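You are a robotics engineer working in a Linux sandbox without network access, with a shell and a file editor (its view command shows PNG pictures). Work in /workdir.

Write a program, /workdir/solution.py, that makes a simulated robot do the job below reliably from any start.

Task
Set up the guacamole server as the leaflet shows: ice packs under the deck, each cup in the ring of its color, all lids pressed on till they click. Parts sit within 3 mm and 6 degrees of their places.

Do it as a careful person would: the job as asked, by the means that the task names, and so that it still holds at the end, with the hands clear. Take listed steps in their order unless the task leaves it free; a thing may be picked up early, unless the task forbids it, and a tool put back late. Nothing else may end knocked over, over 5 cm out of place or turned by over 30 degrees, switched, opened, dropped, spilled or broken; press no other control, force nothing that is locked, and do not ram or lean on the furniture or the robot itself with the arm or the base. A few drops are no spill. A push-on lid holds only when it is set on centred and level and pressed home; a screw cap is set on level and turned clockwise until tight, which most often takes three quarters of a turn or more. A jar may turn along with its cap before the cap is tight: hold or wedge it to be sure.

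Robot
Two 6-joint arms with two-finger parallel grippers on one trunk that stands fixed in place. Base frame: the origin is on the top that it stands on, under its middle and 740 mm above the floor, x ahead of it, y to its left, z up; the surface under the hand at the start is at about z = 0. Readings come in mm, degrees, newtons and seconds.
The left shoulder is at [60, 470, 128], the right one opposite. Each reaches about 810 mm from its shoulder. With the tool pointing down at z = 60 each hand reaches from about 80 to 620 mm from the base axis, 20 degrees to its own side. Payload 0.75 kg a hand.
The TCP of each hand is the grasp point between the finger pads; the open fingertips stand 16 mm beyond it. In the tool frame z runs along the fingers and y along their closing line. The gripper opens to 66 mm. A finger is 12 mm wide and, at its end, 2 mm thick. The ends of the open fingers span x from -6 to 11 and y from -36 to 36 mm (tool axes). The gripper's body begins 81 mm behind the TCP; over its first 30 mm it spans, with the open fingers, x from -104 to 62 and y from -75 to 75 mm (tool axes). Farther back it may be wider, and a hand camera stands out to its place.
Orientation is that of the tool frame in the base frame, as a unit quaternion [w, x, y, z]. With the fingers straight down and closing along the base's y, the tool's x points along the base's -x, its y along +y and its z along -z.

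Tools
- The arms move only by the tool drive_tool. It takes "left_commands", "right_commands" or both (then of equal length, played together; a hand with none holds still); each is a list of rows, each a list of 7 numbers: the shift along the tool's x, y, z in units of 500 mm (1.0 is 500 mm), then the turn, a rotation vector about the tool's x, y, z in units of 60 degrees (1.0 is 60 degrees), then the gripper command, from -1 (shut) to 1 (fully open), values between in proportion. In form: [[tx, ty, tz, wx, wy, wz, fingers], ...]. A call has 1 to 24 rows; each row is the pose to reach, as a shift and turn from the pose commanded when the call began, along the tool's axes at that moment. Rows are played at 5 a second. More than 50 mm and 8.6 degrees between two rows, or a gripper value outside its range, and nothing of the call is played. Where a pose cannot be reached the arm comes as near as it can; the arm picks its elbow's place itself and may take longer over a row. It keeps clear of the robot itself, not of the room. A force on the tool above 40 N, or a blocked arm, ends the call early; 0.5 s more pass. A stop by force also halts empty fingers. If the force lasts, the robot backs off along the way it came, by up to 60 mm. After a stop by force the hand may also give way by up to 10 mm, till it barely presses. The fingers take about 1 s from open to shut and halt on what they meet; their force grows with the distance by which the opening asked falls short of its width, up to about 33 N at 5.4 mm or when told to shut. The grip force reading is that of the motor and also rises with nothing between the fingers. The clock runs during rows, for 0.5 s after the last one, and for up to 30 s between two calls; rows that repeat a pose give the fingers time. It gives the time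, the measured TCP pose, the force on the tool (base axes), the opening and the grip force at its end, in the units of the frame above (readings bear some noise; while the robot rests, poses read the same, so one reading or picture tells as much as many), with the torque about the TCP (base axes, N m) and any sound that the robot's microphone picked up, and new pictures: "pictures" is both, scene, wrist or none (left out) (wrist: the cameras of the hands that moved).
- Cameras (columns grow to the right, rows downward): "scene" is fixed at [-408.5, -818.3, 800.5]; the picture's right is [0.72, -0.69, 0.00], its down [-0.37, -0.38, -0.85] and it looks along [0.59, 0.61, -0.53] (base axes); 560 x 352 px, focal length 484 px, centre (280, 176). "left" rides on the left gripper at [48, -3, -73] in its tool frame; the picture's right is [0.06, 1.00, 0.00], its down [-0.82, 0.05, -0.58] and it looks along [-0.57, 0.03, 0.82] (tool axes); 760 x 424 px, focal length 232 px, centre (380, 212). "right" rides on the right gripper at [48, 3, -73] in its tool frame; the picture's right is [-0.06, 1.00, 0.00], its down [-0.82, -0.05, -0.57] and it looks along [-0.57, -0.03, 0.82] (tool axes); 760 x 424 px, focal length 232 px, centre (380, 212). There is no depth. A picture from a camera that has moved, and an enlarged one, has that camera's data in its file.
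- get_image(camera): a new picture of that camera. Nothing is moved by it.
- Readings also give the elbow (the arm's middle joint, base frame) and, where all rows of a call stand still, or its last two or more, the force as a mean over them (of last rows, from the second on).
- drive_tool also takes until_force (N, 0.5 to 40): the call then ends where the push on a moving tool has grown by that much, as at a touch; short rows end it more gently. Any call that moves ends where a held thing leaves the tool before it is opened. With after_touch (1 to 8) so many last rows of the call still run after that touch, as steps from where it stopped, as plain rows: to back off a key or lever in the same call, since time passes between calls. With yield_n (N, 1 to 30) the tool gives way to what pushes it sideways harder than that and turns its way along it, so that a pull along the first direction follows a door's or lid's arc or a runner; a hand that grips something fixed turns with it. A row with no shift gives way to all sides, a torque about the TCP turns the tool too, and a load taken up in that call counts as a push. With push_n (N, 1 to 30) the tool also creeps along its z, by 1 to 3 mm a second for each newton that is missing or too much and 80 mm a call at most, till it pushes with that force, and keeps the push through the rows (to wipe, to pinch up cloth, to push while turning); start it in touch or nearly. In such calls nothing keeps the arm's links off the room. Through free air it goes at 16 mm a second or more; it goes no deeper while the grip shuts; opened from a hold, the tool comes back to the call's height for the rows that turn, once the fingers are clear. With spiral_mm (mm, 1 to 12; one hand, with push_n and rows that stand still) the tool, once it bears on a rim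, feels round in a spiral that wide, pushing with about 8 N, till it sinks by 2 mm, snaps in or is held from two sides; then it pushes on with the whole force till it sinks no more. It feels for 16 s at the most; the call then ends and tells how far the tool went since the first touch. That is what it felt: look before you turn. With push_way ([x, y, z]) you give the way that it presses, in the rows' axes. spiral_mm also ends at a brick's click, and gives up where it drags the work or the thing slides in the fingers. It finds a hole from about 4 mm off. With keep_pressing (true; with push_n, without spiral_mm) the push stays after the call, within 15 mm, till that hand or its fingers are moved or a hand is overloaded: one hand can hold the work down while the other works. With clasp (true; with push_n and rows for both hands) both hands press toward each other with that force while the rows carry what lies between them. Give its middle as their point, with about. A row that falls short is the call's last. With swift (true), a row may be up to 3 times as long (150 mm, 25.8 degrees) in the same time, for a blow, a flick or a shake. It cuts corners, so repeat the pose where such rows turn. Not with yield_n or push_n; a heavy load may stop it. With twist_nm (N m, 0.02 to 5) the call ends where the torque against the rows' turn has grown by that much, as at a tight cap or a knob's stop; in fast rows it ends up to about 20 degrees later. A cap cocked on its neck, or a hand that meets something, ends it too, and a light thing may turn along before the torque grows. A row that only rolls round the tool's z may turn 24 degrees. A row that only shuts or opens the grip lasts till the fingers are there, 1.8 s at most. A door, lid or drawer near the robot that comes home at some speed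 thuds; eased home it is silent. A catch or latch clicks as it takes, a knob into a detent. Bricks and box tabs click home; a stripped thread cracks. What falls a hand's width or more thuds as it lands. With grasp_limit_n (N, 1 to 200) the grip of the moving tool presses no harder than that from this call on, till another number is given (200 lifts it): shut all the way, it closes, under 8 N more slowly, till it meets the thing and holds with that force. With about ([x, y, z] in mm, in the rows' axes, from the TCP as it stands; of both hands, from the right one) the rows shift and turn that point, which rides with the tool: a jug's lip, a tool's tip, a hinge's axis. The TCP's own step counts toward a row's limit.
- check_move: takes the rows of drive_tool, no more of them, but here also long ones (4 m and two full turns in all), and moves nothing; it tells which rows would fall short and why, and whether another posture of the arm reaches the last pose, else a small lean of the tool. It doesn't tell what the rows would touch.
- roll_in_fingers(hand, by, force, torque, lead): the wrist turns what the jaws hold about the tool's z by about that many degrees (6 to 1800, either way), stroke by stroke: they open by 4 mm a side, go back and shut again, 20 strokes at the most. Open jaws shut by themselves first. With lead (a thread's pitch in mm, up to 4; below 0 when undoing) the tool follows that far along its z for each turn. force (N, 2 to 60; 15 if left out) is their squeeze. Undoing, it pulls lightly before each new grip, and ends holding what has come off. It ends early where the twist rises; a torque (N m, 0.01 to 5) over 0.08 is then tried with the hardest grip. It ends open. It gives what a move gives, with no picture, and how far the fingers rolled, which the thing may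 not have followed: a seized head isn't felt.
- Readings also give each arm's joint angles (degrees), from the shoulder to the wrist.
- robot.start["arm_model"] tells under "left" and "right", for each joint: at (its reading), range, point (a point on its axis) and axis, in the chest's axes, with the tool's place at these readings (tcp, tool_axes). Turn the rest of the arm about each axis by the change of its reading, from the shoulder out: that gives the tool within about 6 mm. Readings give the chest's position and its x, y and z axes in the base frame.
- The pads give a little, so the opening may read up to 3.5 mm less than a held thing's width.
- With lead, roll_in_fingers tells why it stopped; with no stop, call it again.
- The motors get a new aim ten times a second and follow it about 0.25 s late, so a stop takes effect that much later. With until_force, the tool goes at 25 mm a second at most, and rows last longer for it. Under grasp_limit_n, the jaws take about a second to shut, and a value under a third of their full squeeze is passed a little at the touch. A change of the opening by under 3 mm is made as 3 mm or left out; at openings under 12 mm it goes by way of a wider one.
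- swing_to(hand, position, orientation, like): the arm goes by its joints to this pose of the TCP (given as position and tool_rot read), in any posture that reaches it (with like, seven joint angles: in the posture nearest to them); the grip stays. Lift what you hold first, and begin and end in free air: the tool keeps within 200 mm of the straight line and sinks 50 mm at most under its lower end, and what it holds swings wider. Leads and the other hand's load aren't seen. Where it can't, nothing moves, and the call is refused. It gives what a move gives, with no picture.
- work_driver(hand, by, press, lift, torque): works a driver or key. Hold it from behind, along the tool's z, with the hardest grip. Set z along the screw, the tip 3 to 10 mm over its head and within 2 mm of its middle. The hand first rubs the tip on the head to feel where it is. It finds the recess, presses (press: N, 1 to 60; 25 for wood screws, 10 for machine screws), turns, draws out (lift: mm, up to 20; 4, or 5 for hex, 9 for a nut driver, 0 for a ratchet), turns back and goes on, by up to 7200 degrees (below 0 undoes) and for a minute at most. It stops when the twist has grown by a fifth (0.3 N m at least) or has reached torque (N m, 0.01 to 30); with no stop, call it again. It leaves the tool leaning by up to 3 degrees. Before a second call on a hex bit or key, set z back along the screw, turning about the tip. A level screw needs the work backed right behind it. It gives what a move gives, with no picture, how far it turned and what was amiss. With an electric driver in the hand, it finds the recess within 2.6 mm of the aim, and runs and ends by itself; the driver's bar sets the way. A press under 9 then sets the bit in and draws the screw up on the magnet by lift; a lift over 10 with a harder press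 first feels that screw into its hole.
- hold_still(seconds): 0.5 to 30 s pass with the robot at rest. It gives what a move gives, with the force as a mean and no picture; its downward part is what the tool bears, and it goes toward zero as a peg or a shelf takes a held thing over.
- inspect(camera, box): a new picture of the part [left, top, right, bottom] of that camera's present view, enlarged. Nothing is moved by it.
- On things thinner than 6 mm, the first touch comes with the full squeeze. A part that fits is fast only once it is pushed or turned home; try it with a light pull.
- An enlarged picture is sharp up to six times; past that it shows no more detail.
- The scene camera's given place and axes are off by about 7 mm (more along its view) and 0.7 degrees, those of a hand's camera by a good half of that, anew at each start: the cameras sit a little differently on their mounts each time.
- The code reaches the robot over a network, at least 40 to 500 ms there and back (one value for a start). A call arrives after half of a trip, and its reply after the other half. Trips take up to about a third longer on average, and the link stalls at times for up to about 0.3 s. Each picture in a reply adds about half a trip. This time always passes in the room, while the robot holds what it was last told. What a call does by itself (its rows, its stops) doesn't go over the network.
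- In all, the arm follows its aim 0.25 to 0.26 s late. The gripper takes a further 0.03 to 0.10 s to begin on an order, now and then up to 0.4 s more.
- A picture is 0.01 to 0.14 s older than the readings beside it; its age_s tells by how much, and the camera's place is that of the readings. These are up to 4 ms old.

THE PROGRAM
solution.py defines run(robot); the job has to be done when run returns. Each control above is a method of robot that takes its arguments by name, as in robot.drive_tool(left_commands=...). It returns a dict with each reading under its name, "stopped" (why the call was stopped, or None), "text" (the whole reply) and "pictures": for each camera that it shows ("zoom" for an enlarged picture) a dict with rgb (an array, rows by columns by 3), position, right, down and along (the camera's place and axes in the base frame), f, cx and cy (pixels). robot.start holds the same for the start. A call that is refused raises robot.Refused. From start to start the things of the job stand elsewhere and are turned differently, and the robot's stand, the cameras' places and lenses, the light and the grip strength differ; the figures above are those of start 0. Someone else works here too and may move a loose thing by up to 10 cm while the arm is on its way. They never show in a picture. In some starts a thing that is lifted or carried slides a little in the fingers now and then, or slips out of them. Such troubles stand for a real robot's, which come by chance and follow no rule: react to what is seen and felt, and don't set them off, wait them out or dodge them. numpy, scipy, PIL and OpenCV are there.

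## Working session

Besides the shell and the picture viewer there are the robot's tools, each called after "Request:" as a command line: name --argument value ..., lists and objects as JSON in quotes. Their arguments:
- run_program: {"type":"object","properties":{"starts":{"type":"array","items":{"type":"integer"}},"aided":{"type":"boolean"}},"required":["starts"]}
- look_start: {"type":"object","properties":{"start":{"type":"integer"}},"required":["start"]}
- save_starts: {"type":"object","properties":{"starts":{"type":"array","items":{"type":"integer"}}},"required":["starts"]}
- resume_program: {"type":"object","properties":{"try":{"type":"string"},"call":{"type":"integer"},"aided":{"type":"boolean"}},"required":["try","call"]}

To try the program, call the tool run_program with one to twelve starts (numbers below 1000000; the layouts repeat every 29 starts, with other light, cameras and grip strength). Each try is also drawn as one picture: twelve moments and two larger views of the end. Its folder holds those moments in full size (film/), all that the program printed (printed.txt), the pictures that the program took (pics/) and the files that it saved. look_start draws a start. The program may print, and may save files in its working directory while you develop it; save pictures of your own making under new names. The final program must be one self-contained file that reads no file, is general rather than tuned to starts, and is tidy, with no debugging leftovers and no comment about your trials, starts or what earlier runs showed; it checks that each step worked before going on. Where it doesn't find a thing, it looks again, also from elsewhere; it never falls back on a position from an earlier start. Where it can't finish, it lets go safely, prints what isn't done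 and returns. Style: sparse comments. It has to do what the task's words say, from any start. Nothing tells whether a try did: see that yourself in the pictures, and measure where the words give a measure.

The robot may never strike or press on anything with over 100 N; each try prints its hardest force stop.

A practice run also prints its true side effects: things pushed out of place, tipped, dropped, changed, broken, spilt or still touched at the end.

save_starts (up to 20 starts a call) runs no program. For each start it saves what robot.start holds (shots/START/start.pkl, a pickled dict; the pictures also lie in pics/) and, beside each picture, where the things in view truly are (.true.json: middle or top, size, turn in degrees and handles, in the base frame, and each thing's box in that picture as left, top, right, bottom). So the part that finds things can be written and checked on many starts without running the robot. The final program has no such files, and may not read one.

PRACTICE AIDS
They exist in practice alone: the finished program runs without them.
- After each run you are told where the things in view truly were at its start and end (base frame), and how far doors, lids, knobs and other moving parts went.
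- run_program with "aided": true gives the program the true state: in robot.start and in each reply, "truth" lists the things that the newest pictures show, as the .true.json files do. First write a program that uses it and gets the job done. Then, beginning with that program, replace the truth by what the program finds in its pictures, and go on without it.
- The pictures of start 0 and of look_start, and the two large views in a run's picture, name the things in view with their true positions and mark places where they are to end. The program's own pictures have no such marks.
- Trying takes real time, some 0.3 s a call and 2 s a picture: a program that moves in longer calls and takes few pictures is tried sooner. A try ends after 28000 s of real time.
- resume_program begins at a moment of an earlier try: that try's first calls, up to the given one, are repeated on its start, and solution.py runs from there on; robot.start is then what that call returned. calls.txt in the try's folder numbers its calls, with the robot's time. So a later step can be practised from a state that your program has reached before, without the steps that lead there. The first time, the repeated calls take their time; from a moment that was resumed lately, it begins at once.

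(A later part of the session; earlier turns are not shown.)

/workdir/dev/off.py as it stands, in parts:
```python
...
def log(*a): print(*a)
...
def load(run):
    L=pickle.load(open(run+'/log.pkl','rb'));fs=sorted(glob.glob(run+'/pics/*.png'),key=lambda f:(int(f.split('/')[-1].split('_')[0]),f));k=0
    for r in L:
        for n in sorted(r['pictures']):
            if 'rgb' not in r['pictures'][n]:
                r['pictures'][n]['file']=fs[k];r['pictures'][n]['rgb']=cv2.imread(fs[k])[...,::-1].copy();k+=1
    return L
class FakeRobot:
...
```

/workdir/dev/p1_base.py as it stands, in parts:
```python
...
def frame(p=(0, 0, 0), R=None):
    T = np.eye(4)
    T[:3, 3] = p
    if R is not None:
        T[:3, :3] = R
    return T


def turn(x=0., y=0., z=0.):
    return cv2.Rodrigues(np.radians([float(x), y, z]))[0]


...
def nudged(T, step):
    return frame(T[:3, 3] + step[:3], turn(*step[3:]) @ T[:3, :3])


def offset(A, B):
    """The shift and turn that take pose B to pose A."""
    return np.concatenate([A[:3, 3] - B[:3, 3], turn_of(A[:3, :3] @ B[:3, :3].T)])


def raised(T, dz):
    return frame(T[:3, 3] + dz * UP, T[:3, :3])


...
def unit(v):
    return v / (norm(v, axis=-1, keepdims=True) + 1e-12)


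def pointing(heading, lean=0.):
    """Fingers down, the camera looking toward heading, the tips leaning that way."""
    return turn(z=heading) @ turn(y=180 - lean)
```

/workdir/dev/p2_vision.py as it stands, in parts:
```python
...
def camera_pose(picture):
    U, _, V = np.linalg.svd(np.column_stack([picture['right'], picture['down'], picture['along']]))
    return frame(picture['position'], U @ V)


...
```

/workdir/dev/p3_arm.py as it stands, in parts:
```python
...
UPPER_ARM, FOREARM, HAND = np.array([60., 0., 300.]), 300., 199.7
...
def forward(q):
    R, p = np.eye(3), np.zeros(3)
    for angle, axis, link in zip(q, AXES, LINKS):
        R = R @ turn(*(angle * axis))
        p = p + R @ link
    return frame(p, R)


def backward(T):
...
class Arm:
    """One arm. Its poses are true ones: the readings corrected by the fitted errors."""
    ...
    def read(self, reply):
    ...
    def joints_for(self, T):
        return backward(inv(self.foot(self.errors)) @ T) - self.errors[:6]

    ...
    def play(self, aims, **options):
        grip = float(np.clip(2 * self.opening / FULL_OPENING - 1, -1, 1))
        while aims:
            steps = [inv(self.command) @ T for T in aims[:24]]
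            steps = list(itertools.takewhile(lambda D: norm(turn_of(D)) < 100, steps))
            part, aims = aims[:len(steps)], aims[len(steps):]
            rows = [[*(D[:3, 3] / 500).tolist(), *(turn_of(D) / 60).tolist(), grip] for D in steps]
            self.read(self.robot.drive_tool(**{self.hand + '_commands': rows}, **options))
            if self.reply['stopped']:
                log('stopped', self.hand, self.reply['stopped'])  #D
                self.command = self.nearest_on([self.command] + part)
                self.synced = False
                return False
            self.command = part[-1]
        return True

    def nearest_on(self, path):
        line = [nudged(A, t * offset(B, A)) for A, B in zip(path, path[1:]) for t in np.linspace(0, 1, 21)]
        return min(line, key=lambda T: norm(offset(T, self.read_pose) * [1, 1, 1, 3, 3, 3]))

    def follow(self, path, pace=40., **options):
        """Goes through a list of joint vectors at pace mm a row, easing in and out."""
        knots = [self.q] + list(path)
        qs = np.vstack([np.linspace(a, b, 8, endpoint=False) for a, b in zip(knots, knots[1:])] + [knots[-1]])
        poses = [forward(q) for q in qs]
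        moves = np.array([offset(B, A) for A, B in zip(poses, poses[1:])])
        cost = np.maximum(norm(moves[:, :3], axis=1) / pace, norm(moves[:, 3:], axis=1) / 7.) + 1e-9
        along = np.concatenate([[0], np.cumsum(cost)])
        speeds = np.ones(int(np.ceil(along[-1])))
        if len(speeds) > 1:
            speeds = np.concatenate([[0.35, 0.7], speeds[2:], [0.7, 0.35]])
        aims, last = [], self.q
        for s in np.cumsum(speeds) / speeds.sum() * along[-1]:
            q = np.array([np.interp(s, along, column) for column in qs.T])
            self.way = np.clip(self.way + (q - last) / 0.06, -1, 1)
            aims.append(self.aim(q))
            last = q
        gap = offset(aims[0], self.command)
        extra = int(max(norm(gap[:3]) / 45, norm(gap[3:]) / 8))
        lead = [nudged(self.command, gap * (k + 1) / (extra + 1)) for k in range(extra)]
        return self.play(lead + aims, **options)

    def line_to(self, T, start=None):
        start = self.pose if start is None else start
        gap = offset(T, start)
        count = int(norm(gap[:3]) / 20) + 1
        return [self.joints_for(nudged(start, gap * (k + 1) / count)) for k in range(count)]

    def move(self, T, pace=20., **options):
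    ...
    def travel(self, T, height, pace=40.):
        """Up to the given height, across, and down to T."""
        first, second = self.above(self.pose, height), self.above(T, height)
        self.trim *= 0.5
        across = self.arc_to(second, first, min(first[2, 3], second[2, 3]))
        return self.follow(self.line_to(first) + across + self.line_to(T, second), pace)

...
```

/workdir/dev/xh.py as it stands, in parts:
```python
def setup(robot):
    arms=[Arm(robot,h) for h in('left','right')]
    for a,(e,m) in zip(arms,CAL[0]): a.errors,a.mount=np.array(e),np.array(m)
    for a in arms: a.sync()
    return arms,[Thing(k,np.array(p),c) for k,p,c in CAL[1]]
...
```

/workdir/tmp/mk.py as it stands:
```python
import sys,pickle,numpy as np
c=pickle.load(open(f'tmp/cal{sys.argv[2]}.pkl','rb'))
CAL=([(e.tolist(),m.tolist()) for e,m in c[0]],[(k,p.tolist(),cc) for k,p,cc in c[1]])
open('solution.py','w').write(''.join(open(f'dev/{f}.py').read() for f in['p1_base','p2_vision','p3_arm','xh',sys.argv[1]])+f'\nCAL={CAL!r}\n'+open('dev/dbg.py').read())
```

```bash
cd /workdir && python - <<'E'
s=open('dev/p3_arm.py').read()
s=s.replace("""        gap = offset(aims[0], self.command)
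        extra = int(max(norm(gap[:3]) / 45, norm(gap[3:]) / 8))
        lead = [nudged(self.command, gap * (k + 1) / (extra + 1)) for k in range(extra)]
        return self.play(lead + aims, **options)
""","""        return self.play(aims, **options)
""")
s=s.replace("""        while aims:
""","""        aims = [T for A, B in zip([self.command] + aims, aims) for T in between(A, B, 48, 7.4)]
        while aims:
""")
s=s.replace("""        start = self.pose if start is None else start
        gap = offset(T, start)
        count = int(norm(gap[:3]) / 20) + 1
        return [self.joints_for(nudged(start, gap * (k + 1) / count)) for k in range(count)]
""","""        return [self.joints_for(P) for P in between(self.pose if start is None else start, T, 20, 20)]
""")
s=s.replace("""line = [nudged(A, t * offset(B, A)) for A, B in zip(path, path[1:]) for t in np.linspace(0, 1, 21)]""","""line = [T for A, B in zip(path, path[1:]) for T in between(A, B, 1, 0.5)]""")
open('dev/p3_arm.py','w').write(s)
s=open('dev/p1_base.py').read()
s=s.replace('''def raised(''','''def between(A, B, shift, angle):
    """Poses from A (left out) to B, in steps of at most that shift and angle."""
    gap = offset(B, A)
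    count = int(max(norm(gap[:3]) / shift, norm(gap[3:]) / angle)) + 1
    return [nudged(A, gap * (k + 1) / count) for k in range(count)]


def raised(''')
open('dev/p1_base.py','w').write(s)
E
python tmp/mk.py x3 1
```

```text
(no output)
```

Request:
run_program --starts '[1]' --aided true

```text
start 1: the program ran to its end; ended at 431 s after 322 calls; force stops 0; side effects: none; picture: runs/014_start1/film.png
truly, at the start (base frame, mm): ice tub middle [310.0, 39.0, 25.0], turned -89.0 degrees; ice pack middle [508.0, 390.0, 10.0], turned 146.0 degrees; ice pack middle [454.0, 216.0, 10.0], turned -3.0 degrees; cup deck middle [257.0, 319.0, 18.0], turned 130.0 degrees; green cup middle [465.0, 78.0, 23.0], turned -112.0 degrees; red cup middle [469.0, -149.0, 23.0], turned -3.0 degrees; purple cup middle [335.0, -283.0, 23.0], turned -99.0 degrees; yellow cup middle [299.0, -158.0, 23.0], turned 25.0 degrees; white cup middle [185.0, -234.0, 23.0], turned -13.0 degrees; cup lid middle [127.0, -73.0, 11.0], turned -78.0 degrees; cup lid middle [523.0, -385.0, 11.0], turned 38.0 degrees; cup lid middle [64.0, -209.0, 11.0], turned 49.0 degrees; cup lid middle [479.0, -20.0, 11.0], turned -80.0 degrees; cup lid middle [488.0, -252.0, 11.0], turned -48.0 degrees; guacamole server leaflet middle [641.0, 47.0, 133.0], turned -89.0 degrees; pit collar middle [342.0, -443.0, 12.0], turned -90.0 degrees
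truly, at the end (base frame, mm): ice tub middle [310.0, 48.0, 25.0], turned -89.0 degrees; cup deck middle [310.0, 38.0, 61.0], turned -89.0 degrees; green cup middle [356.0, 40.0, 51.0], turned -146.0 degrees; red cup middle [355.0, 111.0, 52.0], turned 41.0 degrees; purple cup middle [358.0, -34.0, 51.0], turned -99.0 degrees; yellow cup middle [277.0, 110.0, 52.0], turned 34.0 degrees; white cup middle [279.0, -35.0, 51.0], turned -12.0 degrees; cup lid middle [358.0, -34.0, 78.0], turned -102.0 degrees; cup lid middle [355.0, 40.0, 79.0], turned 78.0 degrees; cup lid middle [279.0, -35.0, 78.0], turned 23.0 degrees; cup lid middle [355.0, 112.0, 80.0], turned -63.0 degrees; cup lid middle [277.0, 111.0, 79.0], turned -13.0 degrees; tall glass middle [342.0, -530.0, 45.0], turned -90.0 degrees; pit collar middle [254.0, -443.0, 12.0], turned -90.0 degrees; pit collar middle [254.0, -530.0, 12.0], turned -90.0 degrees; pit collar middle [342.0, -443.0, 12.0], turned -90.0 degrees
```

```bash
cd /workdir && grep -v 'miss\| settled' runs/014_start1/log.txt | cut -c1-200
```

```text
[17 19s] gripped [508.95 390.56  22.94] w 51.3 g 30.7 F [12.9 -2.  -0.3] None
[26 30s] hover [312.44 -16.84  37.65] w 51.3 g 30.8 F [-4.9  6.9 -1.4] None
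[27 32s] down [313.34 -17.95  28.88] w 51.3 g 31.0 F [ 4.9 -8.2  9.2] None
[27 32s]   rel [ 1.25 -1.16 -0.06 -0.24 -0.06  0.18]
[28 33s] ([311.0, -18.0, 16.0], 91.0, 0, [6.0, 27.0])
[31 36s] END pack ([311.0, -15.0, 16.0], 91.0, 0, [6.0, 26.0])
[36 45s] gripped [455.04 214.2   22.28] w 51.3 g 30.7 F [-0.5  0.4  5.2] None
[43 56s] hover [310.79  93.76  37.98] w 51.3 g 30.3 F [ 4.4 -6.5 -4.3] None
[44 57s] down [311.94  91.96  33.83] w 51.3 g 31.6 F [ 0.2  0.6 15.9] None
[44 57s]   rel [ 1.34 -2.11  5.55 -0.84 -0.52 -0.03]
[45 58s] ([310.0, 92.0, 22.0], 91.0, 1, [11.0, 32.0])
[48 62s] END pack ([310.0, 91.0, 19.0], 91.0, 7, [6.0, 32.0])
[55 71s] gripped [272.57 333.33  30.25] w 11.6 g 30.6 F [ 0.9 -1.   1.1] None
[68 89s] hover [288.63  37.    83.88] w 11.6 g 31.0 F [ 2.8 -4.7 -5.3] None
[69 91s] down [289.08  34.86  76.3 ] w 11.6 g 31.1 F [ 1.2 -2.4 10.1] None
[69 91s]   rel [ 0.32 -2.25  4.05 -0.52 -0.23  0.11]
[70 91s] ([310.0, 36.0, 64.0], -89.0, 2, [43.0, 85.0])
[73 95s] END deck ([310.0, 30.0, 61.0], -89.0, 0, [43.0, 78.0])
[81 111s] gripped [ 336.3  -281.85   45.34] w 55.4 g 30.5 F [2.9 1.4 3.4] None
[81 111s] leeway 27.65 [357.38 -32.86  27.5 ]
[86 117s] hover [357.72 -31.57 101.24] w 55.4 g 31.4 F [-6.6 -8.7 -2.2] None
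[87 120s] down [361.85 -28.14  98.1 ] w 55.4 g 31.1 F [ 1.2  2.5 31.6] None
[87 120s]   rel [ 4.02  3.51 25.26  2.61 -1.37  0.21]
[88 120s] ([361.0, -28.0, 77.0], -77.0, 2, [52.0, 101.0])
[91 124s] END purple ([357.0, -41.0, 51.0], -90.0, 0, [28.0, 74.0])
[96 131s] gripped [ 466.87 -149.99   47.07] w 55.9 g 30.5 F [-2.1 -2.1  2.7] None
[96 131s] leeway 21.88 [354.77 111.12  27.5 ]
[107 142s] hover [352.7  108.28 103.69] w 55.9 g 30.9 F [-3.3 -7.6 -0.6] None
[108 145s] down [356.33 114.51 100.45] w 55.9 g 30.4 F [ 1.5  4.  18.6] None
[108 145s]   rel [ 3.43  6.09 25.88  2.77 -1.03 -0.18]
[109 146s] ([357.0, 118.0, 77.0], 22.0, 0, [54.0, 100.0])
[112 149s] END red ([354.0, 103.0, 67.0], 16.0, 39, [24.0, 111.0])
[118 164s] gripped [465.74  78.14  44.1 ] w 55.4 g 29.8 F [ 2.5 -2.2  3.8] None
[118 164s] leeway 28.47 [356.08  39.13  27.5 ]
[123 170s] hover [357.09  38.65  99.82] w 55.4 g 30.6 F [ 0.6 -0.8  2.4] None
[124 172s] down [355.33  36.22  71.21] w 55.6 g 30.2 F [ 5.2 -6.8 10.3] None
[124 172s]   rel [-1.69 -2.74 -0.39 -0.32 -0.1  -0.12]
[125 173s] ([355.0, 37.0, 51.0], -123.0, 0, [28.0, 74.0])
[128 177s] END green ([355.0, 37.0, 51.0], -123.0, 0, [28.0, 74.0])
[138 192s] gripped [ 185.38 -233.39   46.73] w 55.8 g 30.8 F [2.9 6.4 0. ] None
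[138 192s] leeway 36.68 [278.4  -34.29  27.5 ]
[149 203s]   unsettled [-0.53 -0.75 -0.12 -0.33  0.11  0.13]
[150 204s] hover [279.85 -32.9  103.32] w 55.8 g 31.3 F [-1.2 -3.3  0. ] None
[151 206s] down [278.81 -34.37  74.18] w 55.8 g 30.7 F [-0.5  0.7 10.9] None
[151 206s]   rel [-0.4  -0.83 -0.05 -0.13  0.09  0.09]
[152 207s] ([278.0, -35.0, 51.0], -12.0, 0, [28.0, 74.0])
[155 210s] END white ([278.0, -35.0, 51.0], -12.0, 0, [28.0, 74.0])
[160 217s] gripped [ 298.04 -159.03   48.05] w 55.8 g 30.4 F [0.5 1.2 7.3] None
[160 217s] leeway 22.23 [275.79 109.69  27.5 ]
[166 225s] hover [276.52 108.03 104.06] w 55.8 g 30.4 F [ 1.4  8.6 -0.3] None
[167 228s] down [277.97 112.85 101.32] w 55.6 g 30.6 F [-1.6  0.1 24.6] None
[167 228s]   rel [ 1.75  4.53 25.77  2.6  -0.95 -0.12]
[168 228s] ([278.0, 114.0, 78.0], 40.0, 6, [50.0, 105.0])
[171 232s] END yellow ([274.0, 108.0, 52.0], 34.0, 3, [28.0, 77.0])
[178 241s] gripped [475.92 -21.14  29.45] w 14.5 g 30.4 F [5.1 4.9 2.6] None
[178 241s] leeway 22.6 [354.77 111.12  66.5 ]
[189 252s]   unsettled [-0.62 -0.16  0.38  0.05  0.03  0.06]
[190 253s] hover [352.55 109.32 106.97] w 14.3 g 30.6 F [ 0.8  2.9 -5.9] None
[191 255s] down [354.77 111.05 103.08] w 14.5 g 30.7 F [1.6 5.1 9.4] None
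[191 255s]   rel [ 2.64  1.88  7.13  0.82 -0.48 -0.34]
[192 255s] ([355.0, 114.0, 84.0], -63.0, 4, [71.0, 98.0])
[193 257s] press 5 [354.7  111.64 101.29] w 14.5 g 30.6 F [ 3.3  5.5 10.6] None
[193 257s]   rel [ 2.57  2.47  5.34  1.24 -0.49 -0.43]
[194 259s] press 8 [354.89 111.72 101.19] w 14.5 g 31.2 F [ 0.4 -1.2  9.5] None
[194 259s]   rel [ 2.76  2.55  5.23  1.56 -0.59 -0.38]
[195 262s] press 11 [355.24 111.72 101.08] w 14.5 g 31.1 F [-1.3 -4.3 11. ] None
[195 262s]   rel [ 3.11  2.55  5.13  1.72 -0.63 -0.39]
[196 264s] press 14 [355.42 111.79 100.75] w 14.5 g 30.6 F [ -4.8 -10.6  12.3] None
[196 264s]   rel [ 3.29  2.62  4.8   1.95 -0.74 -0.52]
[197 265s] ([356.0, 114.0, 82.0], -63.0, 8, [65.0, 99.0])
[201 270s] END lid ([354.0, 110.0, 80.0], -63.0, 3, [68.0, 93.0])
[213 283s] gripped [ 486.17 -253.52   29.41] w 14.5 g 31.2 F [4.4 1.1 9.3] None
[213 283s] leeway 23.13 [275.79 109.69  66.5 ]
[219 292s] hover [275.54 106.84 106.48] w 14.3 g 31.2 F [ 7.  20.2  0.6] None
[220 293s] down [275.45 106.8   97.99] w 14.5 g 30.6 F [2.2 5.9 9. ] None
[220 293s]   rel [-0.02 -0.53  2.08  0.51 -0.03 -0.22]
[221 294s] ([276.0, 109.0, 80.0], -7.0, 0, [69.0, 91.0])
[222 296s] press 5 [275.58 107.09  97.98] w 14.5 g 31.3 F [-3.5 -6.6  7.6] None
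[222 296s]   rel [ 0.1  -0.24  2.06  0.58 -0.15 -0.08]
[223 298s] press 8 [275.4  107.66  97.82] w 14.5 g 31.6 F [-1.7 -3.6 10.2] None
[223 298s]   rel [-0.08  0.33  1.9   1.02 -0.41 -0.08]
[224 300s] press 11 [275.45 108.07  97.73] w 14.5 g 31.1 F [ -6.  -15.9   9.5] None
[224 300s]   rel [-0.03  0.74  1.82  1.29 -0.4  -0.01]
[225 302s]   TEXT heard: snap
[225 302s] press 14 [275.53 107.39  97.05] w 14.5 g 30.7 F [ -6.6 -16.9  11.3] None
[225 302s]   rel [ 0.05  0.06  1.14  1.22 -0.29 -0.07]
[226 302s] ([277.0, 111.0, 79.0], -7.0, 3, [67.0, 91.0])
[230 307s] END lid ([276.0, 110.0, 79.0], -13.0, 3, [67.0, 92.0])
[242 320s]   unsettled [-0.72 -0.54 -1.2  -0.02  0.3  -0.15]
[243 322s] gripped [ 523.05 -385.86   29.72] w 14.3 g 31.1 F [-1.9  0.5 12.2] None
[243 322s] leeway 26.56 [356.08  39.13  66.5 ]
[254 335s] hover [356.37  38.62 105.96] w 14.3 g 30.6 F [ -7.  -11.9  -2.5] None
[255 336s] down [357.47  39.95 101.83] w 14.3 g 31.1 F [ 3.8  7.6 13.2] None
[255 336s]   rel [ 0.71  1.34  5.6   0.69 -0.51 -0.21]
[256 337s] ([358.0, 42.0, 84.0], 86.0, 1, [72.0, 95.0])
[257 339s] press 5 [357.92  40.85 101.64] w 14.3 g 30.2 F [-2.1 -4.8  8.9] None
[257 339s]   rel [ 1.16  2.24  5.42  0.99 -0.65  0.19]
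[258 341s] press 8 [358.08  41.24 101.74] w 14.3 g 31.1 F [-2.  -2.7 12. ] None
[258 341s]   rel [ 1.32  2.63  5.51  1.31 -0.75  0.24]
[259 343s] press 11 [358.21  41.31 101.99] w 14.3 g 31.1 F [-5.9 -9.6 12.8] None
[259 343s]   rel [ 1.45  2.7   5.77  1.42 -0.94  0.21]
[260 345s] press 14 [358.28  41.48 101.94] w 14.3 g 31.1 F [-5.  -9.4 16.6] None
[260 345s]   rel [ 1.52  2.87  5.71  1.7  -1.2   0.12]
[261 346s] ([359.0, 44.0, 84.0], 86.0, 2, [72.0, 95.0])
[265 351s] END lid ([355.0, 40.0, 79.0], 77.0, 0, [68.0, 89.0])
[271 360s] gripped [127.16 -71.17  26.77] w 14.1 g 31.1 F [ 0.  -2.2  3.2] None
[271 360s] leeway 28.27 [357.38 -32.86  66.5 ]
[275 365s] hover [357.91 -31.65 102.8 ] w 14.1 g 30.8 F [0.9 2.1 2.4] None
[276 367s] down [358.66 -30.81  94.64] w 14.3 g 30.4 F [ 4.8  7.9 12.7] None
[276 367s]   rel [ 0.37  0.46  1.37  0.3  -0.16 -0.08]
[277 368s] ([357.0, -32.0, 79.0], -102.0, 0, [68.0, 89.0])
[278 369s]   TEXT heard: snap
[278 369s] press 5 [358.47 -30.6   93.84] w 14.3 g 30.7 F [ 4.3  7.5 14.7] None
[278 369s]   rel [ 0.18  0.66  0.57  0.46 -0.21 -0.04]
[279 371s] press 8 [358.49 -30.72  93.89] w 14.3 g 30.9 F [ 3.1  5.5 17.6] None
[279 371s]   rel [ 0.2   0.54  0.62  0.72 -0.47 -0.07]
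[280 373s] press 11 [358.51 -30.74  93.94] w 14.3 g 31.3 F [ 1.6  4.1 19. ] None
[280 373s]   rel [ 0.22  0.53  0.67  0.98 -0.72 -0.  ]
[281 375s] press 14 [358.71 -30.66  93.9 ] w 14.3 g 30.6 F [ 0.8  3.3 20.1] None
[281 375s]   rel [ 0.42  0.6   0.63  0.93 -0.87 -0.01]
[282 375s] ([358.0, -32.0, 78.0], -102.0, 0, [67.0, 88.0])
[286 380s] END lid ([359.0, -33.0, 78.0], -102.0, 0, [67.0, 88.0])
[297 392s]   unsettled [ 0.05 -0.83 -0.71 -0.09  0.19  0.14]
[298 394s] gripped [  62.54 -207.6    27.06] w 14.3 g 30.7 F [-1.4  0.4 14.5] None
[298 394s] leeway 37.64 [278.4  -34.29  66.5 ]
[307 404s] hover [277.33 -32.1  105.02] w 14.3 g 31.1 F [-3.3 -7.9 -0.9] None
[308 406s] down [277.79 -32.34  94.87] w 14.3 g 31.0 F [ 2.4  4.5 10.1] None
[308 406s]   rel [ 0.1   0.05  1.31  0.36 -0.25  0.13]
[309 406s] ([277.0, -33.0, 79.0], 25.0, 1, [68.0, 90.0])
[310 408s] press 5 [278.22 -32.04  94.66] w 14.3 g 31.3 F [ 1.2  4.3 15.4] None
[310 408s]   rel [ 0.53  0.36  1.1   0.67 -0.32 -0.04]
[311 410s] press 8 [278.63 -31.53  94.58] w 14.3 g 31.1 F [-4.7 -9.4 11.5] None
[311 410s]   rel [ 0.94  0.87  1.02  0.77 -0.26 -0.04]
[312 412s] press 11 [278.87 -31.24  94.35] w 14.3 g 30.7 F [-2.4 -3.2 15.7] None
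[312 412s]   rel [ 1.19  1.16  0.78  1.14 -0.44 -0.07]
[313 414s]   TEXT heard: snap
[313 414s] press 14 [278.87 -31.58  93.89] w 14.3 g 31.2 F [-1.9 -5.2 18.8] None
[313 414s]   rel [ 1.18  0.82  0.32  1.   -0.66 -0.08]
[314 414s] ([278.0, -33.0, 78.0], 25.0, 1, [67.0, 89.0])
[318 419s] END lid ([279.0, -35.0, 78.0], 23.0, 0, [67.0, 88.0])
[322 431s] cpu 3.27
```

```bash
cd /workdir && cat > tmp/s1.py <<'E'
exec(open('dev/off.py').read())
def servo(run):
    L=pickle.load(open(run+'/log.pkl','rb'));arms={h:Arm(FakeRobot(L),h) for h in('left','right')};D=[]
    for i,r in enumerate(L):
        n,k=r['call']
        for h,a in arms.items():
            q0=a.q
            if h+'_position' not in r: continue
            a.read(r);c0=backward(frame(-a.shoulder)@a.command)
            if n=='swing_to' and k['hand']==h:
                w,*v=k['orientation'];a.command=frame(k['position'],turn(*(unit(np.array(v))*2*np.degrees(np.arctan2(norm(v),w)))))
            if n=='drive_tool' and h+'_commands' in k:
                rows=np.array(k[h+'_commands']);a.command=a.command@frame(rows[-1,:3]*500,turn(*rows[-1,3:6]*60))
                c=backward(frame(-a.shoulder)@a.command);D.append(dict(i=i,h=h,q0=q0,q=a.q,c0=c0,c=c,n=len(rows),F=a.force,w=a.width,t=r['time_s'],tq=r[h+'_wrist_torque'],ja=np.array(r[h+'_joint angles'])))
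    return D
if __name__=='__main__':
    D=servo(sys.argv[1])
    for d in D:
        if int(sys.argv[2])<=d['i']<=int(sys.argv[3]): print(d['i'],d['n'],'q',d['q'][[1,2,4]].round(),'dc',d['c']-d['c0'],'dq',d['q']-d['q0'],'c-q',d['c']-d['q'])
E
python tmp/s1.py runs/014_start1 4 27;python tmp/s1.py runs/014_start1 139 151; python -c "import matplotlib"
```

```text
4 13 q [26. 85. 71.] dc [ 33.1   15.7    8.11  -3.21 -22.53 -22.87] dq [ 33.13  15.47   7.54  -3.21 -22.37 -22.6 ] c-q [ 0.05 -0.15 -0.06 -0.06 -0.13 -0.19]
5 1 q [28. 86. 69.] dc [-0.06  1.15  1.18  0.23 -2.32 -0.01] dq [ 0.01  1.27  0.95  0.15 -2.08  0.06] c-q [-0.02 -0.27  0.16  0.01 -0.37 -0.26]
6 1 q [28. 86. 69.] dc [-0.11  0.03  0.22 -0.2  -0.13 -0.1 ] dq [-0.1   0.04 -0.01 -0.01 -0.04 -0.09] c-q [-0.03 -0.28  0.39 -0.18 -0.47 -0.26]
7 1 q [28. 87. 68.] dc [ 0.11  0.01  0.22 -0.1  -0.11 -0.04] dq [-0.01  0.1   0.23 -0.26 -0.21 -0.15] c-q [ 0.09 -0.37  0.38 -0.02 -0.38 -0.15]
8 1 q [28. 87. 68.] dc [ 0.1  -0.97  0.09  0.42  0.07  0.2 ] dq [ 0.17 -0.01  0.35  0.13 -0.11  0.13] c-q [ 0.03 -1.33  0.12  0.26 -0.2  -0.08]
9 1 q [28. 87. 69.] dc [-0.25 -0.41 -0.62  0.04  0.32 -0.1 ] dq [-0.04  0.04 -0.17  0.05  0.44 -0.13] c-q [-0.18 -1.78 -0.34  0.25 -0.32 -0.04]
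10 1 q [28. 87. 68.] dc [-0.06 -0.07 -0.03  0.01 -0.49  0.18] dq [-0.21 -0.09 -0.02  0.29 -0.26  0.09] c-q [-0.02 -1.76 -0.34 -0.03 -0.54  0.05]
11 1 q [29. 89. 65.] dc [ 0.2   2.96  1.83 -0.3  -3.02  0.  ] dq [ 0.06  1.03  2.05 -0.16 -3.57  0.02] c-q [ 0.12  0.17 -0.56 -0.17  0.01  0.03]
12 1 q [29. 89. 65.] dc [ 0.05  0.36 -0.86 -0.07  0.6  -0.04] dq [-0.07  0.31 -0.    0.12 -0.09 -0.11] c-q [ 0.23  0.21 -1.42 -0.36  0.69  0.1 ]
13 1 q [30. 88. 66.] dc [ 0.09  0.18 -0.36 -0.14  0.35  0.09] dq [ 0.17  0.66 -1.02 -0.3   1.15  0.01] c-q [ 0.15 -0.26 -0.76 -0.21 -0.11  0.17]
14 1 q [30. 88. 65.] dc [-0.05 -1.49  0.67  0.18 -0.64  0.05] dq [-0.01 -0.08  0.1   0.09 -0.52 -0.04] c-q [ 0.12 -1.66 -0.19 -0.12 -0.22  0.26]
15 1 q [30. 88. 65.] dc [-0.01 -0.16  0.11 -0.09 -0.03  0.07] dq [ 0.   -0.02 -0.01  0.    0.03 -0.  ] c-q [ 0.11 -1.81 -0.07 -0.21 -0.28  0.33]
16 1 q [29. 88. 65.] dc [-0.01 -0.15  0.12 -0.09 -0.04  0.07] dq [ 0.05 -0.11  0.05 -0.27  0.03  0.32] c-q [ 0.04 -1.85  0.01 -0.03 -0.35  0.08]
17 6 q [29. 88. 65.] dc [ 0.  0. -0.  0.  0.  0.] dq [ 0.04 -0.17  0.22 -0.2  -0.17  0.39] c-q [-0.01 -1.67 -0.22  0.17 -0.18 -0.31]
18 19 q [45. 53. 86.] dc [-52.13  16.63 -35.27   0.56  20.16   3.33] dq [-52.36  15.47 -35.5    0.74  20.49   2.87] c-q [ 0.23 -0.51  0.01 -0.02 -0.51  0.15]
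19 1 q [45. 53. 86.] dc [ 0. -0.  0.  0. -0.  0.] dq [ 0.    0.01  0.05 -0.   -0.06  0.  ] c-q [ 0.23 -0.53 -0.04 -0.02 -0.45  0.14]
20 4 q [46. 55. 82.] dc [ 0.09  1.1   2.78 -0.26 -3.89 -0.04] dq [ 0.    1.22  2.68  0.02 -4.05 -0.04] c-q [ 0.32 -0.64  0.07 -0.29 -0.28  0.14]
21 1 q [46. 56. 82.] dc [ 0.12 -1.64  0.14 -0.11 -0.05  0.01] dq [ 0.33  0.01  0.35 -0.34 -0.03 -0.06] c-q [ 0.11 -2.3  -0.14 -0.06 -0.3   0.2 ]
22 1 q [46. 56. 81.] dc [-0.28 -0.13 -0.52  0.43 -0.03  0.09] dq [-0.17 -0.37  0.47  0.49 -0.63  0.22] c-q [-0.   -2.06 -1.13 -0.12  0.3   0.08]
23 1 q [46. 56. 82.] dc [ 0.08  1.6  -0.39 -0.46  0.65 -0.29] dq [ 0.03  0.13 -0.5  -0.39  0.85 -0.28] c-q [ 0.05 -0.58 -1.02 -0.18  0.1   0.06]
24 1 q [46. 56. 81.] dc [ 0.02  0.01 -0.05  0.38 -0.46  0.27] dq [-0.04  0.01 -0.04  0.04 -0.37  0.42] c-q [ 0.11 -0.58 -1.02  0.15  0.02 -0.09]
25 1 q [46. 56. 81.] dc [ 0.11  0.   -0.02  0.05  0.33 -0.38] dq [ 0.13 -0.08  0.2  -0.06 -0.21 -0.08] c-q [ 0.09 -0.49 -1.24  0.26  0.55 -0.39]
26 1 q [46. 56. 81.] dc [0. 0. 0. 0. 0. 0.] dq [0. 0. 0. 0. 0. 0.] c-q [ 0.09 -0.49 -1.24  0.26  0.55 -0.39]
27 5 q [47. 56. 80.] dc [-0.1   0.73  1.68  0.   -2.17  0.01] dq [ 0.01  0.79  0.24  0.08 -1.09 -0.3 ] c-q [-0.01 -0.55  0.21  0.18 -0.53 -0.08]
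139 11 q [28. 70. 81.] dc [  0.66  32.84 -63.3    0.34  30.71  -1.03] dq [  0.36  32.71 -63.99   0.36  31.27  -1.3 ] c-q [ 0.24 -0.62  0.36 -0.02 -0.42  0.1 ]
140 1 q [28. 70. 80.] dc [ 0. -0.  0.  0. -0.  0.] dq [-0.01 -0.03  0.43 -0.   -0.4   0.02] c-q [ 0.25 -0.59 -0.07 -0.01 -0.01  0.08]
141 4 q [29. 74. 77.] dc [-0.    0.91  3.33 -0.3  -4.25  0.2 ] dq [ 0.05  0.96  3.37 -0.17 -3.85  0.13] c-q [ 0.2  -0.64 -0.11 -0.14 -0.41  0.15]
142 1 q [29. 74. 76.] dc [ 0.09 -1.55  0.06 -0.03 -0.18  0.08] dq [ 0.14 -0.11  0.28 -0.1  -0.5   0.19] c-q [ 0.14 -2.08 -0.32 -0.07 -0.09  0.04]
143 1 q [29. 74. 76.] dc [ 0.   -0.1  -0.61  0.18  0.42 -0.13] dq [ 0.09 -0.1  -0.24  0.    0.35  0.06] c-q [ 0.05 -2.07 -0.69  0.1  -0.01 -0.15]
144 1 q [29. 74. 76.] dc [-0.2  -0.03  0.31  0.16 -0.39 -0.18] dq [-0.01 -0.1  -0.05  0.03 -0.01  0.07] c-q [-0.14 -2.01 -0.33  0.23 -0.39 -0.4 ]
145 1 q [29. 74. 76.] dc [-0.1   0.47  0.3   0.04 -0.08 -0.11] dq [-0.22  0.06  0.1   0.17 -0.15 -0.34] c-q [-0.02 -1.61 -0.13  0.1  -0.32 -0.17]
146 1 q [29. 74. 76.] dc [ 0.29 -0.29  0.01 -0.39  0.05  0.29] dq [ 0.04 -0.03  0.06 -0.16 -0.07 -0.08] c-q [ 0.23 -1.86 -0.18 -0.13 -0.2   0.2 ]
147 1 q [29. 74. 76.] dc [ 0.06  0.08 -0.21  0.05  0.25  0.14] dq [ 0.21  0.01 -0.02 -0.1   0.07 -0.02] c-q [ 0.08 -1.8  -0.37  0.02 -0.02  0.37]
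148 1 q [29. 74. 76.] dc [-0.24 -0.07 -0.13  0.33  0.03  0.15] dq [-0.04 -0.1  -0.02  0.26  0.1   0.31] c-q [-0.12 -1.76 -0.49  0.09 -0.1   0.22]
149 1 q [29. 74. 76.] dc [-0.06  1.18 -0.05 -0.39 -0.29 -0.12] dq [-0.1   0.03  0.08 -0.1  -0.46  0.03] c-q [-0.08 -0.62 -0.62 -0.2   0.07  0.06]
150 1 q [29. 74. 76.] dc [0. 0. 0. 0. 0. 0.] dq [ 0.01 -0.08  0.14 -0.07 -0.15  0.03] c-q [-0.09 -0.54 -0.75 -0.13  0.22  0.03]
151 9 q [30. 77. 72.] dc [-0.03  1.76  3.84 -0.   -5.2  -0.09] dq [-0.01  1.57  3.11  0.03 -4.08 -0.2 ] c-q [-0.11 -0.35 -0.02 -0.17 -0.9   0.14]Traceback (most recent call last):
  File "<string>", line 1, in <module>
    import matplotlib
ModuleNotFoundError: No module named 'matplotlib'
```

```bash
cd /workdir && cat > dev/x4.py <<'E'
def run(robot):
    (L,R),things=setup(robot)
    T=frame((280,-60,190),pointing(60));R.travel(T,200)
    def raw(rows,**k):
        R.read(robot.drive_tool(right_commands=[[r[0]/500,r[1]/500,r[2]/500,0,0,0,1] for r in rows],**k));R.command=R.command@frame(rows[-1])
    for _ in range(6): raw([(0,0,0)])
    for _ in range(8): raw([(0,0,.01)])
    for _ in range(4): raw([(0,0,0)]*6)
    for _ in range(12): raw([(0,0,1)])
    for _ in range(12): raw([(0,0,1)]*8)
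    for _ in range(10): raw([(0,0,.2*k) for k in range(1,11)])
    for _ in range(10): raw([(0,0,2)],until_force=30)
    for _ in range(10): raw([(8*(-.8)**k,2*(-.8)**k,12*(-.8)**k) for k in range(11) for _ in(0,1)]+[(0,0,0)]*2)
    for _ in range(2): robot.hold_still(seconds=3);raw([(0,0,0)])
E
python tmp/mk.py x4 1
```

```text
(no output)
```

Request:
run_program --starts '[1]' --aided true

```text
start 1: the program ran to its end; ended at 152 s after 79 calls; force stops 0; side effects: none; picture: runs/015_start1/film.png
truly, at the start (base frame, mm): ice tub middle [310.0, 39.0, 25.0], turned -89.0 degrees; ice pack middle [508.0, 390.0, 10.0], turned 146.0 degrees; ice pack middle [454.0, 216.0, 10.0], turned -3.0 degrees; cup deck middle [257.0, 319.0, 18.0], turned 130.0 degrees; green cup middle [465.0, 78.0, 23.0], turned -112.0 degrees; red cup middle [469.0, -149.0, 23.0], turned -3.0 degrees; purple cup middle [335.0, -283.0, 23.0], turned -99.0 degrees; yellow cup middle [299.0, -158.0, 23.0], turned 25.0 degrees; white cup middle [185.0, -234.0, 23.0], turned -13.0 degrees; cup lid middle [127.0, -73.0, 11.0], turned -78.0 degrees; cup lid middle [523.0, -385.0, 11.0], turned 38.0 degrees; cup lid middle [64.0, -209.0, 11.0], turned 49.0 degrees; cup lid middle [479.0, -20.0, 11.0], turned -80.0 degrees; cup lid middle [488.0, -252.0, 11.0], turned -48.0 degrees; guacamole server leaflet middle [641.0, 47.0, 133.0], turned -89.0 degrees; pit collar middle [342.0, -443.0, 12.0], turned -90.0 degrees
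truly, at the end (base frame, mm): ice tub middle [310.0, 39.0, 25.0], turned -89.0 degrees; ice pack middle [508.0, 390.0, 10.0], turned 146.0 degrees; ice pack middle [454.0, 216.0, 10.0], turned -3.0 degrees; cup deck middle [257.0, 319.0, 18.0], turned 130.0 degrees; green cup middle [465.0, 78.0, 23.0], turned -112.0 degrees; red cup middle [469.0, -149.0, 23.0], turned -3.0 degrees; purple cup middle [335.0, -283.0, 23.0], turned -99.0 degrees; yellow cup middle [299.0, -158.0, 23.0], turned 25.0 degrees; white cup middle [185.0, -234.0, 23.0], turned -13.0 degrees; cup lid middle [127.0, -73.0, 11.0], turned -78.0 degrees; cup lid middle [64.0, -209.0, 11.0], turned 49.0 degrees; cup lid middle [479.0, -20.0, 11.0], turned -80.0 degrees; cup lid middle [488.0, -252.0, 11.0], turned -48.0 degrees; guacamole server leaflet middle [641.0, 47.0, 133.0], turned -89.0 degrees; pit collar middle [254.0, -443.0, 12.0], turned -90.0 degrees; pit collar middle [342.0, -443.0, 12.0], turned -90.0 degrees
```

```bash
cd /workdir && cat > tmp/s2.py <<'E'
__name__='x';exec(open('tmp/s1.py').read())
for d in servo(sys.argv[1]): print(d['i'],d['n'],'c-q',d['c']-d['q'],'cart',offset(forward(d['q']),forward(d['c'])).round(1))
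E
python tmp/s2.py runs/015_start1
```

```text
3 12 c-q [ 0.11 -0.44 -0.05  0.04 -0.31 -0.04] cart [ 0.6 -1.2 -4.  -0.7  0.3 -0.2]
4 1 c-q [ 0.09 -0.56  0.04  0.08 -0.44  0.  ] cart [ 0.6 -1.2 -4.5 -0.9  0.4 -0.1]
5 1 c-q [ 0.1  -0.47 -0.14  0.08 -0.35  0.01] cart [ 0.5 -1.6 -4.7 -0.9  0.4 -0.1]
6 1 c-q [ 0.1  -0.47 -0.16  0.08 -0.33  0.  ] cart [ 0.5 -1.6 -4.8 -0.9  0.4 -0.1]
7 1 c-q [ 0.11 -0.45 -0.23  0.08 -0.28  0.01] cart [ 0.5 -1.7 -5.  -0.9  0.4 -0.1]
8 1 c-q [ 0.11 -0.45 -0.27  0.08 -0.24  0.  ] cart [ 0.5 -1.7 -5.2 -0.9  0.4 -0.1]
9 1 c-q [ 0.1  -0.47 -0.26  0.08 -0.23 -0.  ] cart [ 0.5 -1.6 -5.3 -0.9  0.4 -0.1]
10 1 c-q [ 0.05 -0.51 -0.24  0.17 -0.28 -0.06] cart [ 0.4 -1.6 -5.5 -1.   0.3 -0.1]
11 1 c-q [ 0.05 -0.51 -0.26  0.17 -0.26 -0.06] cart [ 0.4 -1.6 -5.6 -1.   0.3 -0.1]
12 1 c-q [ 0.05 -0.51 -0.27  0.17 -0.25 -0.06] cart [ 0.4 -1.6 -5.6 -1.   0.3 -0.1]
13 1 c-q [ 0.05 -0.51 -0.29  0.17 -0.23 -0.06] cart [ 0.4 -1.6 -5.7 -1.   0.3 -0.1]
14 1 c-q [ 0.1  -0.44 -0.45  0.07 -0.07  0.08] cart [ 0.4 -1.7 -6.  -0.9  0.4 -0. ]
15 1 c-q [ 0.1  -0.44 -0.47  0.07 -0.05  0.08] cart [ 0.4 -1.7 -6.1 -0.9  0.4 -0. ]
16 1 c-q [ 0.1  -0.44 -0.49  0.07 -0.03  0.07] cart [ 0.4 -1.7 -6.2 -0.9  0.4 -0. ]
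17 1 c-q [ 0.08 -0.43 -0.52  0.07 -0.01  0.06] cart [ 0.3 -1.7 -6.3 -0.9  0.4 -0. ]
18 6 c-q [ 0.07 -0.55 -0.37  0.11 -0.2   0.05] cart [ 0.3 -1.7 -6.5 -1.1  0.4 -0. ]
19 6 c-q [ 0.08 -0.63 -0.26  0.11 -0.23  0.06] cart [ 0.5 -1.4 -6.6 -1.1  0.4 -0. ]
20 6 c-q [ 0.08 -0.63 -0.3   0.11 -0.19  0.06] cart [ 0.5 -1.4 -6.8 -1.1  0.4 -0. ]
21 6 c-q [ 0.08 -0.63 -0.34  0.11 -0.15  0.06] cart [ 0.5 -1.4 -7.  -1.1  0.4 -0. ]
22 1 c-q [ 0.07 -0.63 -0.17  0.11 -0.32  0.06] cart [ 0.4 -1.4 -6.1 -1.1  0.4 -0. ]
23 1 c-q [-0.   -0.64  0.02  0.11 -0.51  0.  ] cart [-0.1 -1.1 -5.2 -1.1  0.4 -0. ]
24 1 c-q [-0.01 -0.64  0.18  0.11 -0.67  0.01] cart [-0.2 -1.1 -4.3 -1.1  0.4 -0. ]
25 1 c-q [ 0.01 -0.63  0.2   0.08 -0.54  0.03] cart [ 0.1 -0.7 -4.1 -0.9  0.4 -0. ]
26 1 c-q [ 0.02 -0.58 -0.    0.08 -0.38  0.02] cart [ 0.  -0.9 -4.8 -0.9  0.4 -0. ]
27 1 c-q [-0.01 -0.52 -0.27  0.08 -0.18 -0.02] cart [-0.3 -1.1 -5.7 -0.9  0.4 -0. ]
28 1 c-q [-0.02 -0.56 -0.04  0.08 -0.37 -0.01] cart [-0.3 -0.9 -4.8 -0.9  0.4 -0. ]
29 1 c-q [-0.02 -0.63  0.2   0.08 -0.54 -0.  ] cart [-0.2 -0.6 -4.1 -0.9  0.4 -0. ]
30 1 c-q [-0.02 -0.62 -0.21  0.11 -0.29  0.12] cart [-0.3 -1.2 -6.2 -1.1  0.4  0.1]
31 1 c-q [-0.02 -0.56 -0.17  0.08 -0.24 -0.03] cart [-0.3 -0.9 -5.5 -0.9  0.4 -0. ]
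32 1 c-q [-0.05 -0.62 -0.06  0.11 -0.45  0.11] cart [-0.5 -1.1 -5.4 -1.1  0.4  0.1]
33 1 c-q [-0.02 -0.64  0.03  0.01 -0.45  0.14] cart [-0.5 -0.8 -5.1 -1.   0.5  0.1]
34 8 c-q [-0.04 -0.62 -0.07  0.02 -0.37  0.12] cart [-0.7 -0.8 -5.5 -1.   0.5  0.1]
35 8 c-q [-0.03 -0.59 -0.25  0.02 -0.22  0.12] cart [-0.7 -1.  -6.3 -1.   0.5  0.1]
36 8 c-q [-0.1  -0.59 -0.26  0.18 -0.18  0.03] cart [-0.7 -0.9 -6.3 -1.   0.3  0.1]
37 8 c-q [-0.09 -0.57 -0.22  0.18 -0.24  0.04] cart [-0.7 -1.  -5.9 -1.   0.3  0.1]
38 8 c-q [-0.11 -0.58 -0.09  0.18 -0.36  0.04] cart [-0.7 -0.9 -5.3 -1.   0.3  0.1]
39 8 c-q [-0.11 -0.66  0.06  0.21 -0.59  0.05] cart [-0.7 -1.1 -5.2 -1.2  0.3  0.1]
40 8 c-q [-0.16 -0.63  0.    0.21 -0.57  0.  ] cart [-1.1 -1.1 -5.2 -1.2  0.3  0.1]
41 8 c-q [-0.16 -0.64  0.16  0.21 -0.71  0.01] cart [-1.1 -1.  -4.5 -1.2  0.3  0.1]
42 8 c-q [-0.17 -0.69  0.15  0.21 -0.66  0.09] cart [-1.1 -0.8 -4.9 -1.2  0.3  0.2]
43 8 c-q [-0.18 -0.65 -0.17  0.21 -0.37  0.06] cart [-1.3 -1.  -6.3 -1.2  0.3  0.2]
44 8 c-q [-0.18 -0.62 -0.09  0.21 -0.48  0.06] cart [-1.4 -1.1 -5.6 -1.2  0.3  0.2]
45 8 c-q [-0.17 -0.65 -0.03  0.21 -0.52  0.07] cart [-1.3 -1.  -5.5 -1.2  0.3  0.2]
46 10 c-q [-0.19 -0.63  0.12  0.24 -0.42  0.05] cart [-0.9 -0.2 -4.6 -1.   0.2  0.2]
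47 10 c-q [-0.16 -0.59  0.09  0.17 -0.53  0.09] cart [-1.1 -0.7 -4.4 -1.   0.3  0.2]
48 10 c-q [-0.18 -0.52  0.22  0.2  -0.48  0.08] cart [-0.9 -0.1 -3.1 -0.8  0.2  0.2]
49 10 c-q [-0.24 -0.54  0.11  0.24 -0.51  0.17] cart [-1.5 -0.4 -3.8 -1.   0.2  0.4]
50 10 c-q [-0.23 -0.48 -0.03  0.24 -0.42  0.16] cart [-1.5 -0.7 -4.1 -1.   0.2  0.4]
51 10 c-q [-0.24 -0.47 -0.07  0.21 -0.24  0.05] cart [-1.5 -0.2 -4.2 -0.8  0.2  0.3]
52 10 c-q [-0.24 -0.48 -0.05  0.21 -0.26  0.05] cart [-1.5 -0.2 -4.1 -0.8  0.2  0.3]
53 10 c-q [-0.21 -0.48  0.19  0.21 -0.49  0.1 ] cart [-1.2 -0.2 -3.  -0.8  0.2  0.3]
54 10 c-q [-0.17 -0.5  -0.02  0.15 -0.35  0.14] cart [-1.3 -0.6 -4.3 -0.9  0.3  0.3]
55 10 c-q [-0.17 -0.49 -0.09  0.15 -0.3   0.13] cart [-1.3 -0.7 -4.5 -0.9  0.3  0.3]
56 1 c-q [-0.21 -0.44  0.12  0.2  -0.46  0.2 ] cart [-1.3 -0.4 -3.  -0.8  0.2  0.4]
57 1 c-q [-0.24 -0.45  0.19  0.27 -0.43  0.05] cart [-1.2  0.  -2.7 -0.7  0.1  0.3]
58 1 c-q [-0.2  -0.6   0.31  0.14 -0.59  0.22] cart [-1.3  0.  -3.3 -0.9  0.3  0.4]
59 1 c-q [-0.09 -0.47  0.16  0.04 -0.5   0.08] cart [-0.9 -0.6 -3.1 -0.8  0.3  0.1]
60 1 c-q [-0.11 -0.43  0.18  0.04 -0.56 -0.09] cart [-1.1 -0.7 -2.7 -0.7  0.3 -0. ]
61 1 c-q [-0.16 -0.46  0.31  0.11 -0.57  0.01] cart [-1.1 -0.1 -2.2 -0.7  0.2  0.1]
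62 1 c-q [-0.17 -0.61  0.46  0.11 -0.58 -0.16] cart [-0.9  0.5 -2.6 -0.7  0.2 -0. ]
63 1 c-q [-0.16 -0.47  0.05  0.05 -0.4  -0.  ] cart [-1.5 -0.5 -3.6 -0.8  0.3  0.1]
64 1 c-q [-0.17 -0.42  0.2   0.05 -0.6   0.01] cart [-1.6 -0.5 -2.4 -0.8  0.3  0.1]
65 1 c-q [-0.2  -0.37  0.14  0.11 -0.49 -0.04] cart [-1.6 -0.4 -2.3 -0.7  0.2  0.1]
66 24 c-q [-0.05 -1.12 -0.49  0.14  0.06 -0.13] cart [ -0.9  -1.9 -11.7  -1.4   0.6  -0. ]
67 24 c-q [-0.06 -0.99 -0.64  0.14  0.08 -0.14] cart [ -1.2  -2.4 -11.4  -1.4   0.6  -0. ]
68 24 c-q [-0.09 -1.16 -0.31  0.14 -0.09 -0.25] cart [ -1.   -1.5 -11.1  -1.4   0.6  -0.1]
69 24 c-q [-0.07 -1.08 -0.37  0.11 -0.35 -0.12] cart [ -1.5  -2.6 -10.8  -1.7   0.7  -0.1]
70 24 c-q [-0.01 -0.96 -0.51  0.1   0.08 -0.08] cart [ -0.7  -2.  -10.5  -1.3   0.5  -0. ]
71 24 c-q [-0.15 -1.22 -0.38  0.11 -0.21 -0.21] cart [ -1.9  -1.9 -12.   -1.7   0.7  -0.1]
72 24 c-q [ 0.01 -1.12 -0.35  0.07 -0.17 -0.04] cart [ -0.7  -2.2 -11.   -1.5   0.7  -0.1]
73 24 c-q [-0.02 -1.04 -0.26  0.04 -0.19 -0.16] cart [-0.9 -1.7 -9.9 -1.3  0.6 -0.1]
74 24 c-q [-0.09 -0.99 -0.07  0.1  -0.33 -0.12] cart [-1.  -1.2 -8.5 -1.3  0.5 -0. ]
75 24 c-q [-0.09 -0.98 -0.22  0.06 -0.03 -0.14] cart [-1.  -0.8 -9.2 -1.1  0.5 -0. ]
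77 1 c-q [-0.09 -0.98 -0.21  0.06 -0.05 -0.14] cart [-1.  -0.8 -9.1 -1.1  0.5 -0. ]
79 1 c-q [-0.09 -0.98 -0.21  0.06 -0.05 -0.14] cart [-1.  -0.8 -9.1 -1.1  0.5 -0. ]
```

```bash
cd /workdir && cat > tmp/s3.py <<'E'
exec(open('dev/off.py').read())
L=pickle.load(open('runs/014_start1/log.pkl','rb'))
print({k:v for k,v in L[28]['pictures']['left'].items()});print({k:v for k,v in L[28].items() if k.startswith(('left','chest'))})
arms={h:Arm(FakeRobot(L),h) for h in('left','right')};RES={h:[] for h in arms};CM={h:[] for h in arms}
for r in L:
    for h,a in arms.items():
        if h+'_commands' not in r['call'][1]: continue
        a.read(r);T=frame(-a.shoulder)@a.read_pose;ja=np.delete(r[h+'_joint angles'],2);el=np.array(r[h+'_elbow'])-a.shoulder
        sg=np.array([-1,1,1,-1,1,-1]) if h=='left' else 1
        def res(q): return np.concatenate([offset(forward(q),T),turn(z=q[0])@turn(y=q[1])@UPPER_ARM-el,q-ja*sg])
        w=1/np.array([.05]*3+[.035]*3+[.05]*3+[.03]*6);q=a.q
        J=np.array([res(q+.01*e)-res(q) for e in np.eye(6)]).T*100;q=q-np.linalg.lstsq(J*w[:,None],res(q)*w,rcond=None)[0]
        RES[h].append(np.r_[res(q),res(a.q)[6:]])
        if h in r['pictures']: C=camera_pose(r['pictures'][h]);CM[h].append(np.r_[offset(inv(frame(a.shoulder)@forward(q))@C,a.mount),offset(inv(a.read_pose)@C,a.mount)])
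np.set_printoptions(precision=3)
for h in arms: print(h,np.mean(RES[h],0),np.std(RES[h],0),np.std(CM[h],0),sep='\n')
E
python tmp/s3.py
```

```text
{'position': array([275. , -10.8, 101.8]), 'right': array([-0.07,  1.  ,  0.02]), 'down': array([0.85, 0.05, 0.52]), 'along': array([ 0.52,  0.05, -0.85]), 'f': 232.3, 'cx': 380.0, 'cy': 212.0, 'age_s': 0.02}
{'left_position': [318.1, -6.6, 26.1], 'left_tool_rot': [-0.034, -0.007, 0.999, 0.009], 'left_ft_force': [5.3, -7.8, 8.0], 'left_mean force': [4.06, -8.07, 8.85], 'left_wrist_torque': [0.07, 0.05, -0.04], 'left_gripper_width': 51.3, 'left_grasp_force': 30.9, 'left_joint angles': [60.5, 46.5, 0.0, 56.1, 3.0, 80.1, 60.6], 'left_elbow': [187.0, 244.9, 290.9], "left joints allow a turn about the tool's z of": [230.0, -110.0], 'chest position': [-0.1, -0.0, 127.8], 'chest axes': [[1.0, 0.0, 0.0001], [0.0, 1.0, 0.0], [-0.0001, 0.0, 1.0]]}
left
[ 0.019 -0.029  0.014  0.015  0.026 -0.026  0.058  0.007 -0.001 -0.001 -0.059  0.057  0.009  0.018 -0.018 -0.025  0.083  0.133 -0.003 -0.094  0.119  0.015 -0.044 -0.044]
[0.061 0.073 0.067 0.062 0.052 0.034 0.21  0.233 0.196 0.037 0.044 0.055 0.062 0.049 0.025 0.312 0.348 0.334 0.038 0.054 0.086 0.064 0.087 0.068]
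[0.469 0.397 0.127 0.048 0.085 0.03  0.417 0.397 0.111 0.048 0.057 0.047]
right
[ 0.014  0.017  0.034 -0.04   0.024  0.021  0.052  0.091 -0.012 -0.001 -0.07   0.062  0.008 -0.     0.016 -0.019 -0.011  0.125  0.001 -0.106  0.14  -0.002 -0.088  0.048]
[0.073 0.068 0.065 0.05  0.051 0.041 0.236 0.247 0.251 0.036 0.044 0.052 0.056 0.045 0.03  0.311 0.339 0.349 0.039 0.055 0.09  0.071 0.092 0.088]
[0.25  0.183 0.225 0.054 0.03  0.039 0.253 0.17  0.231 0.044 0.05  0.046]
```

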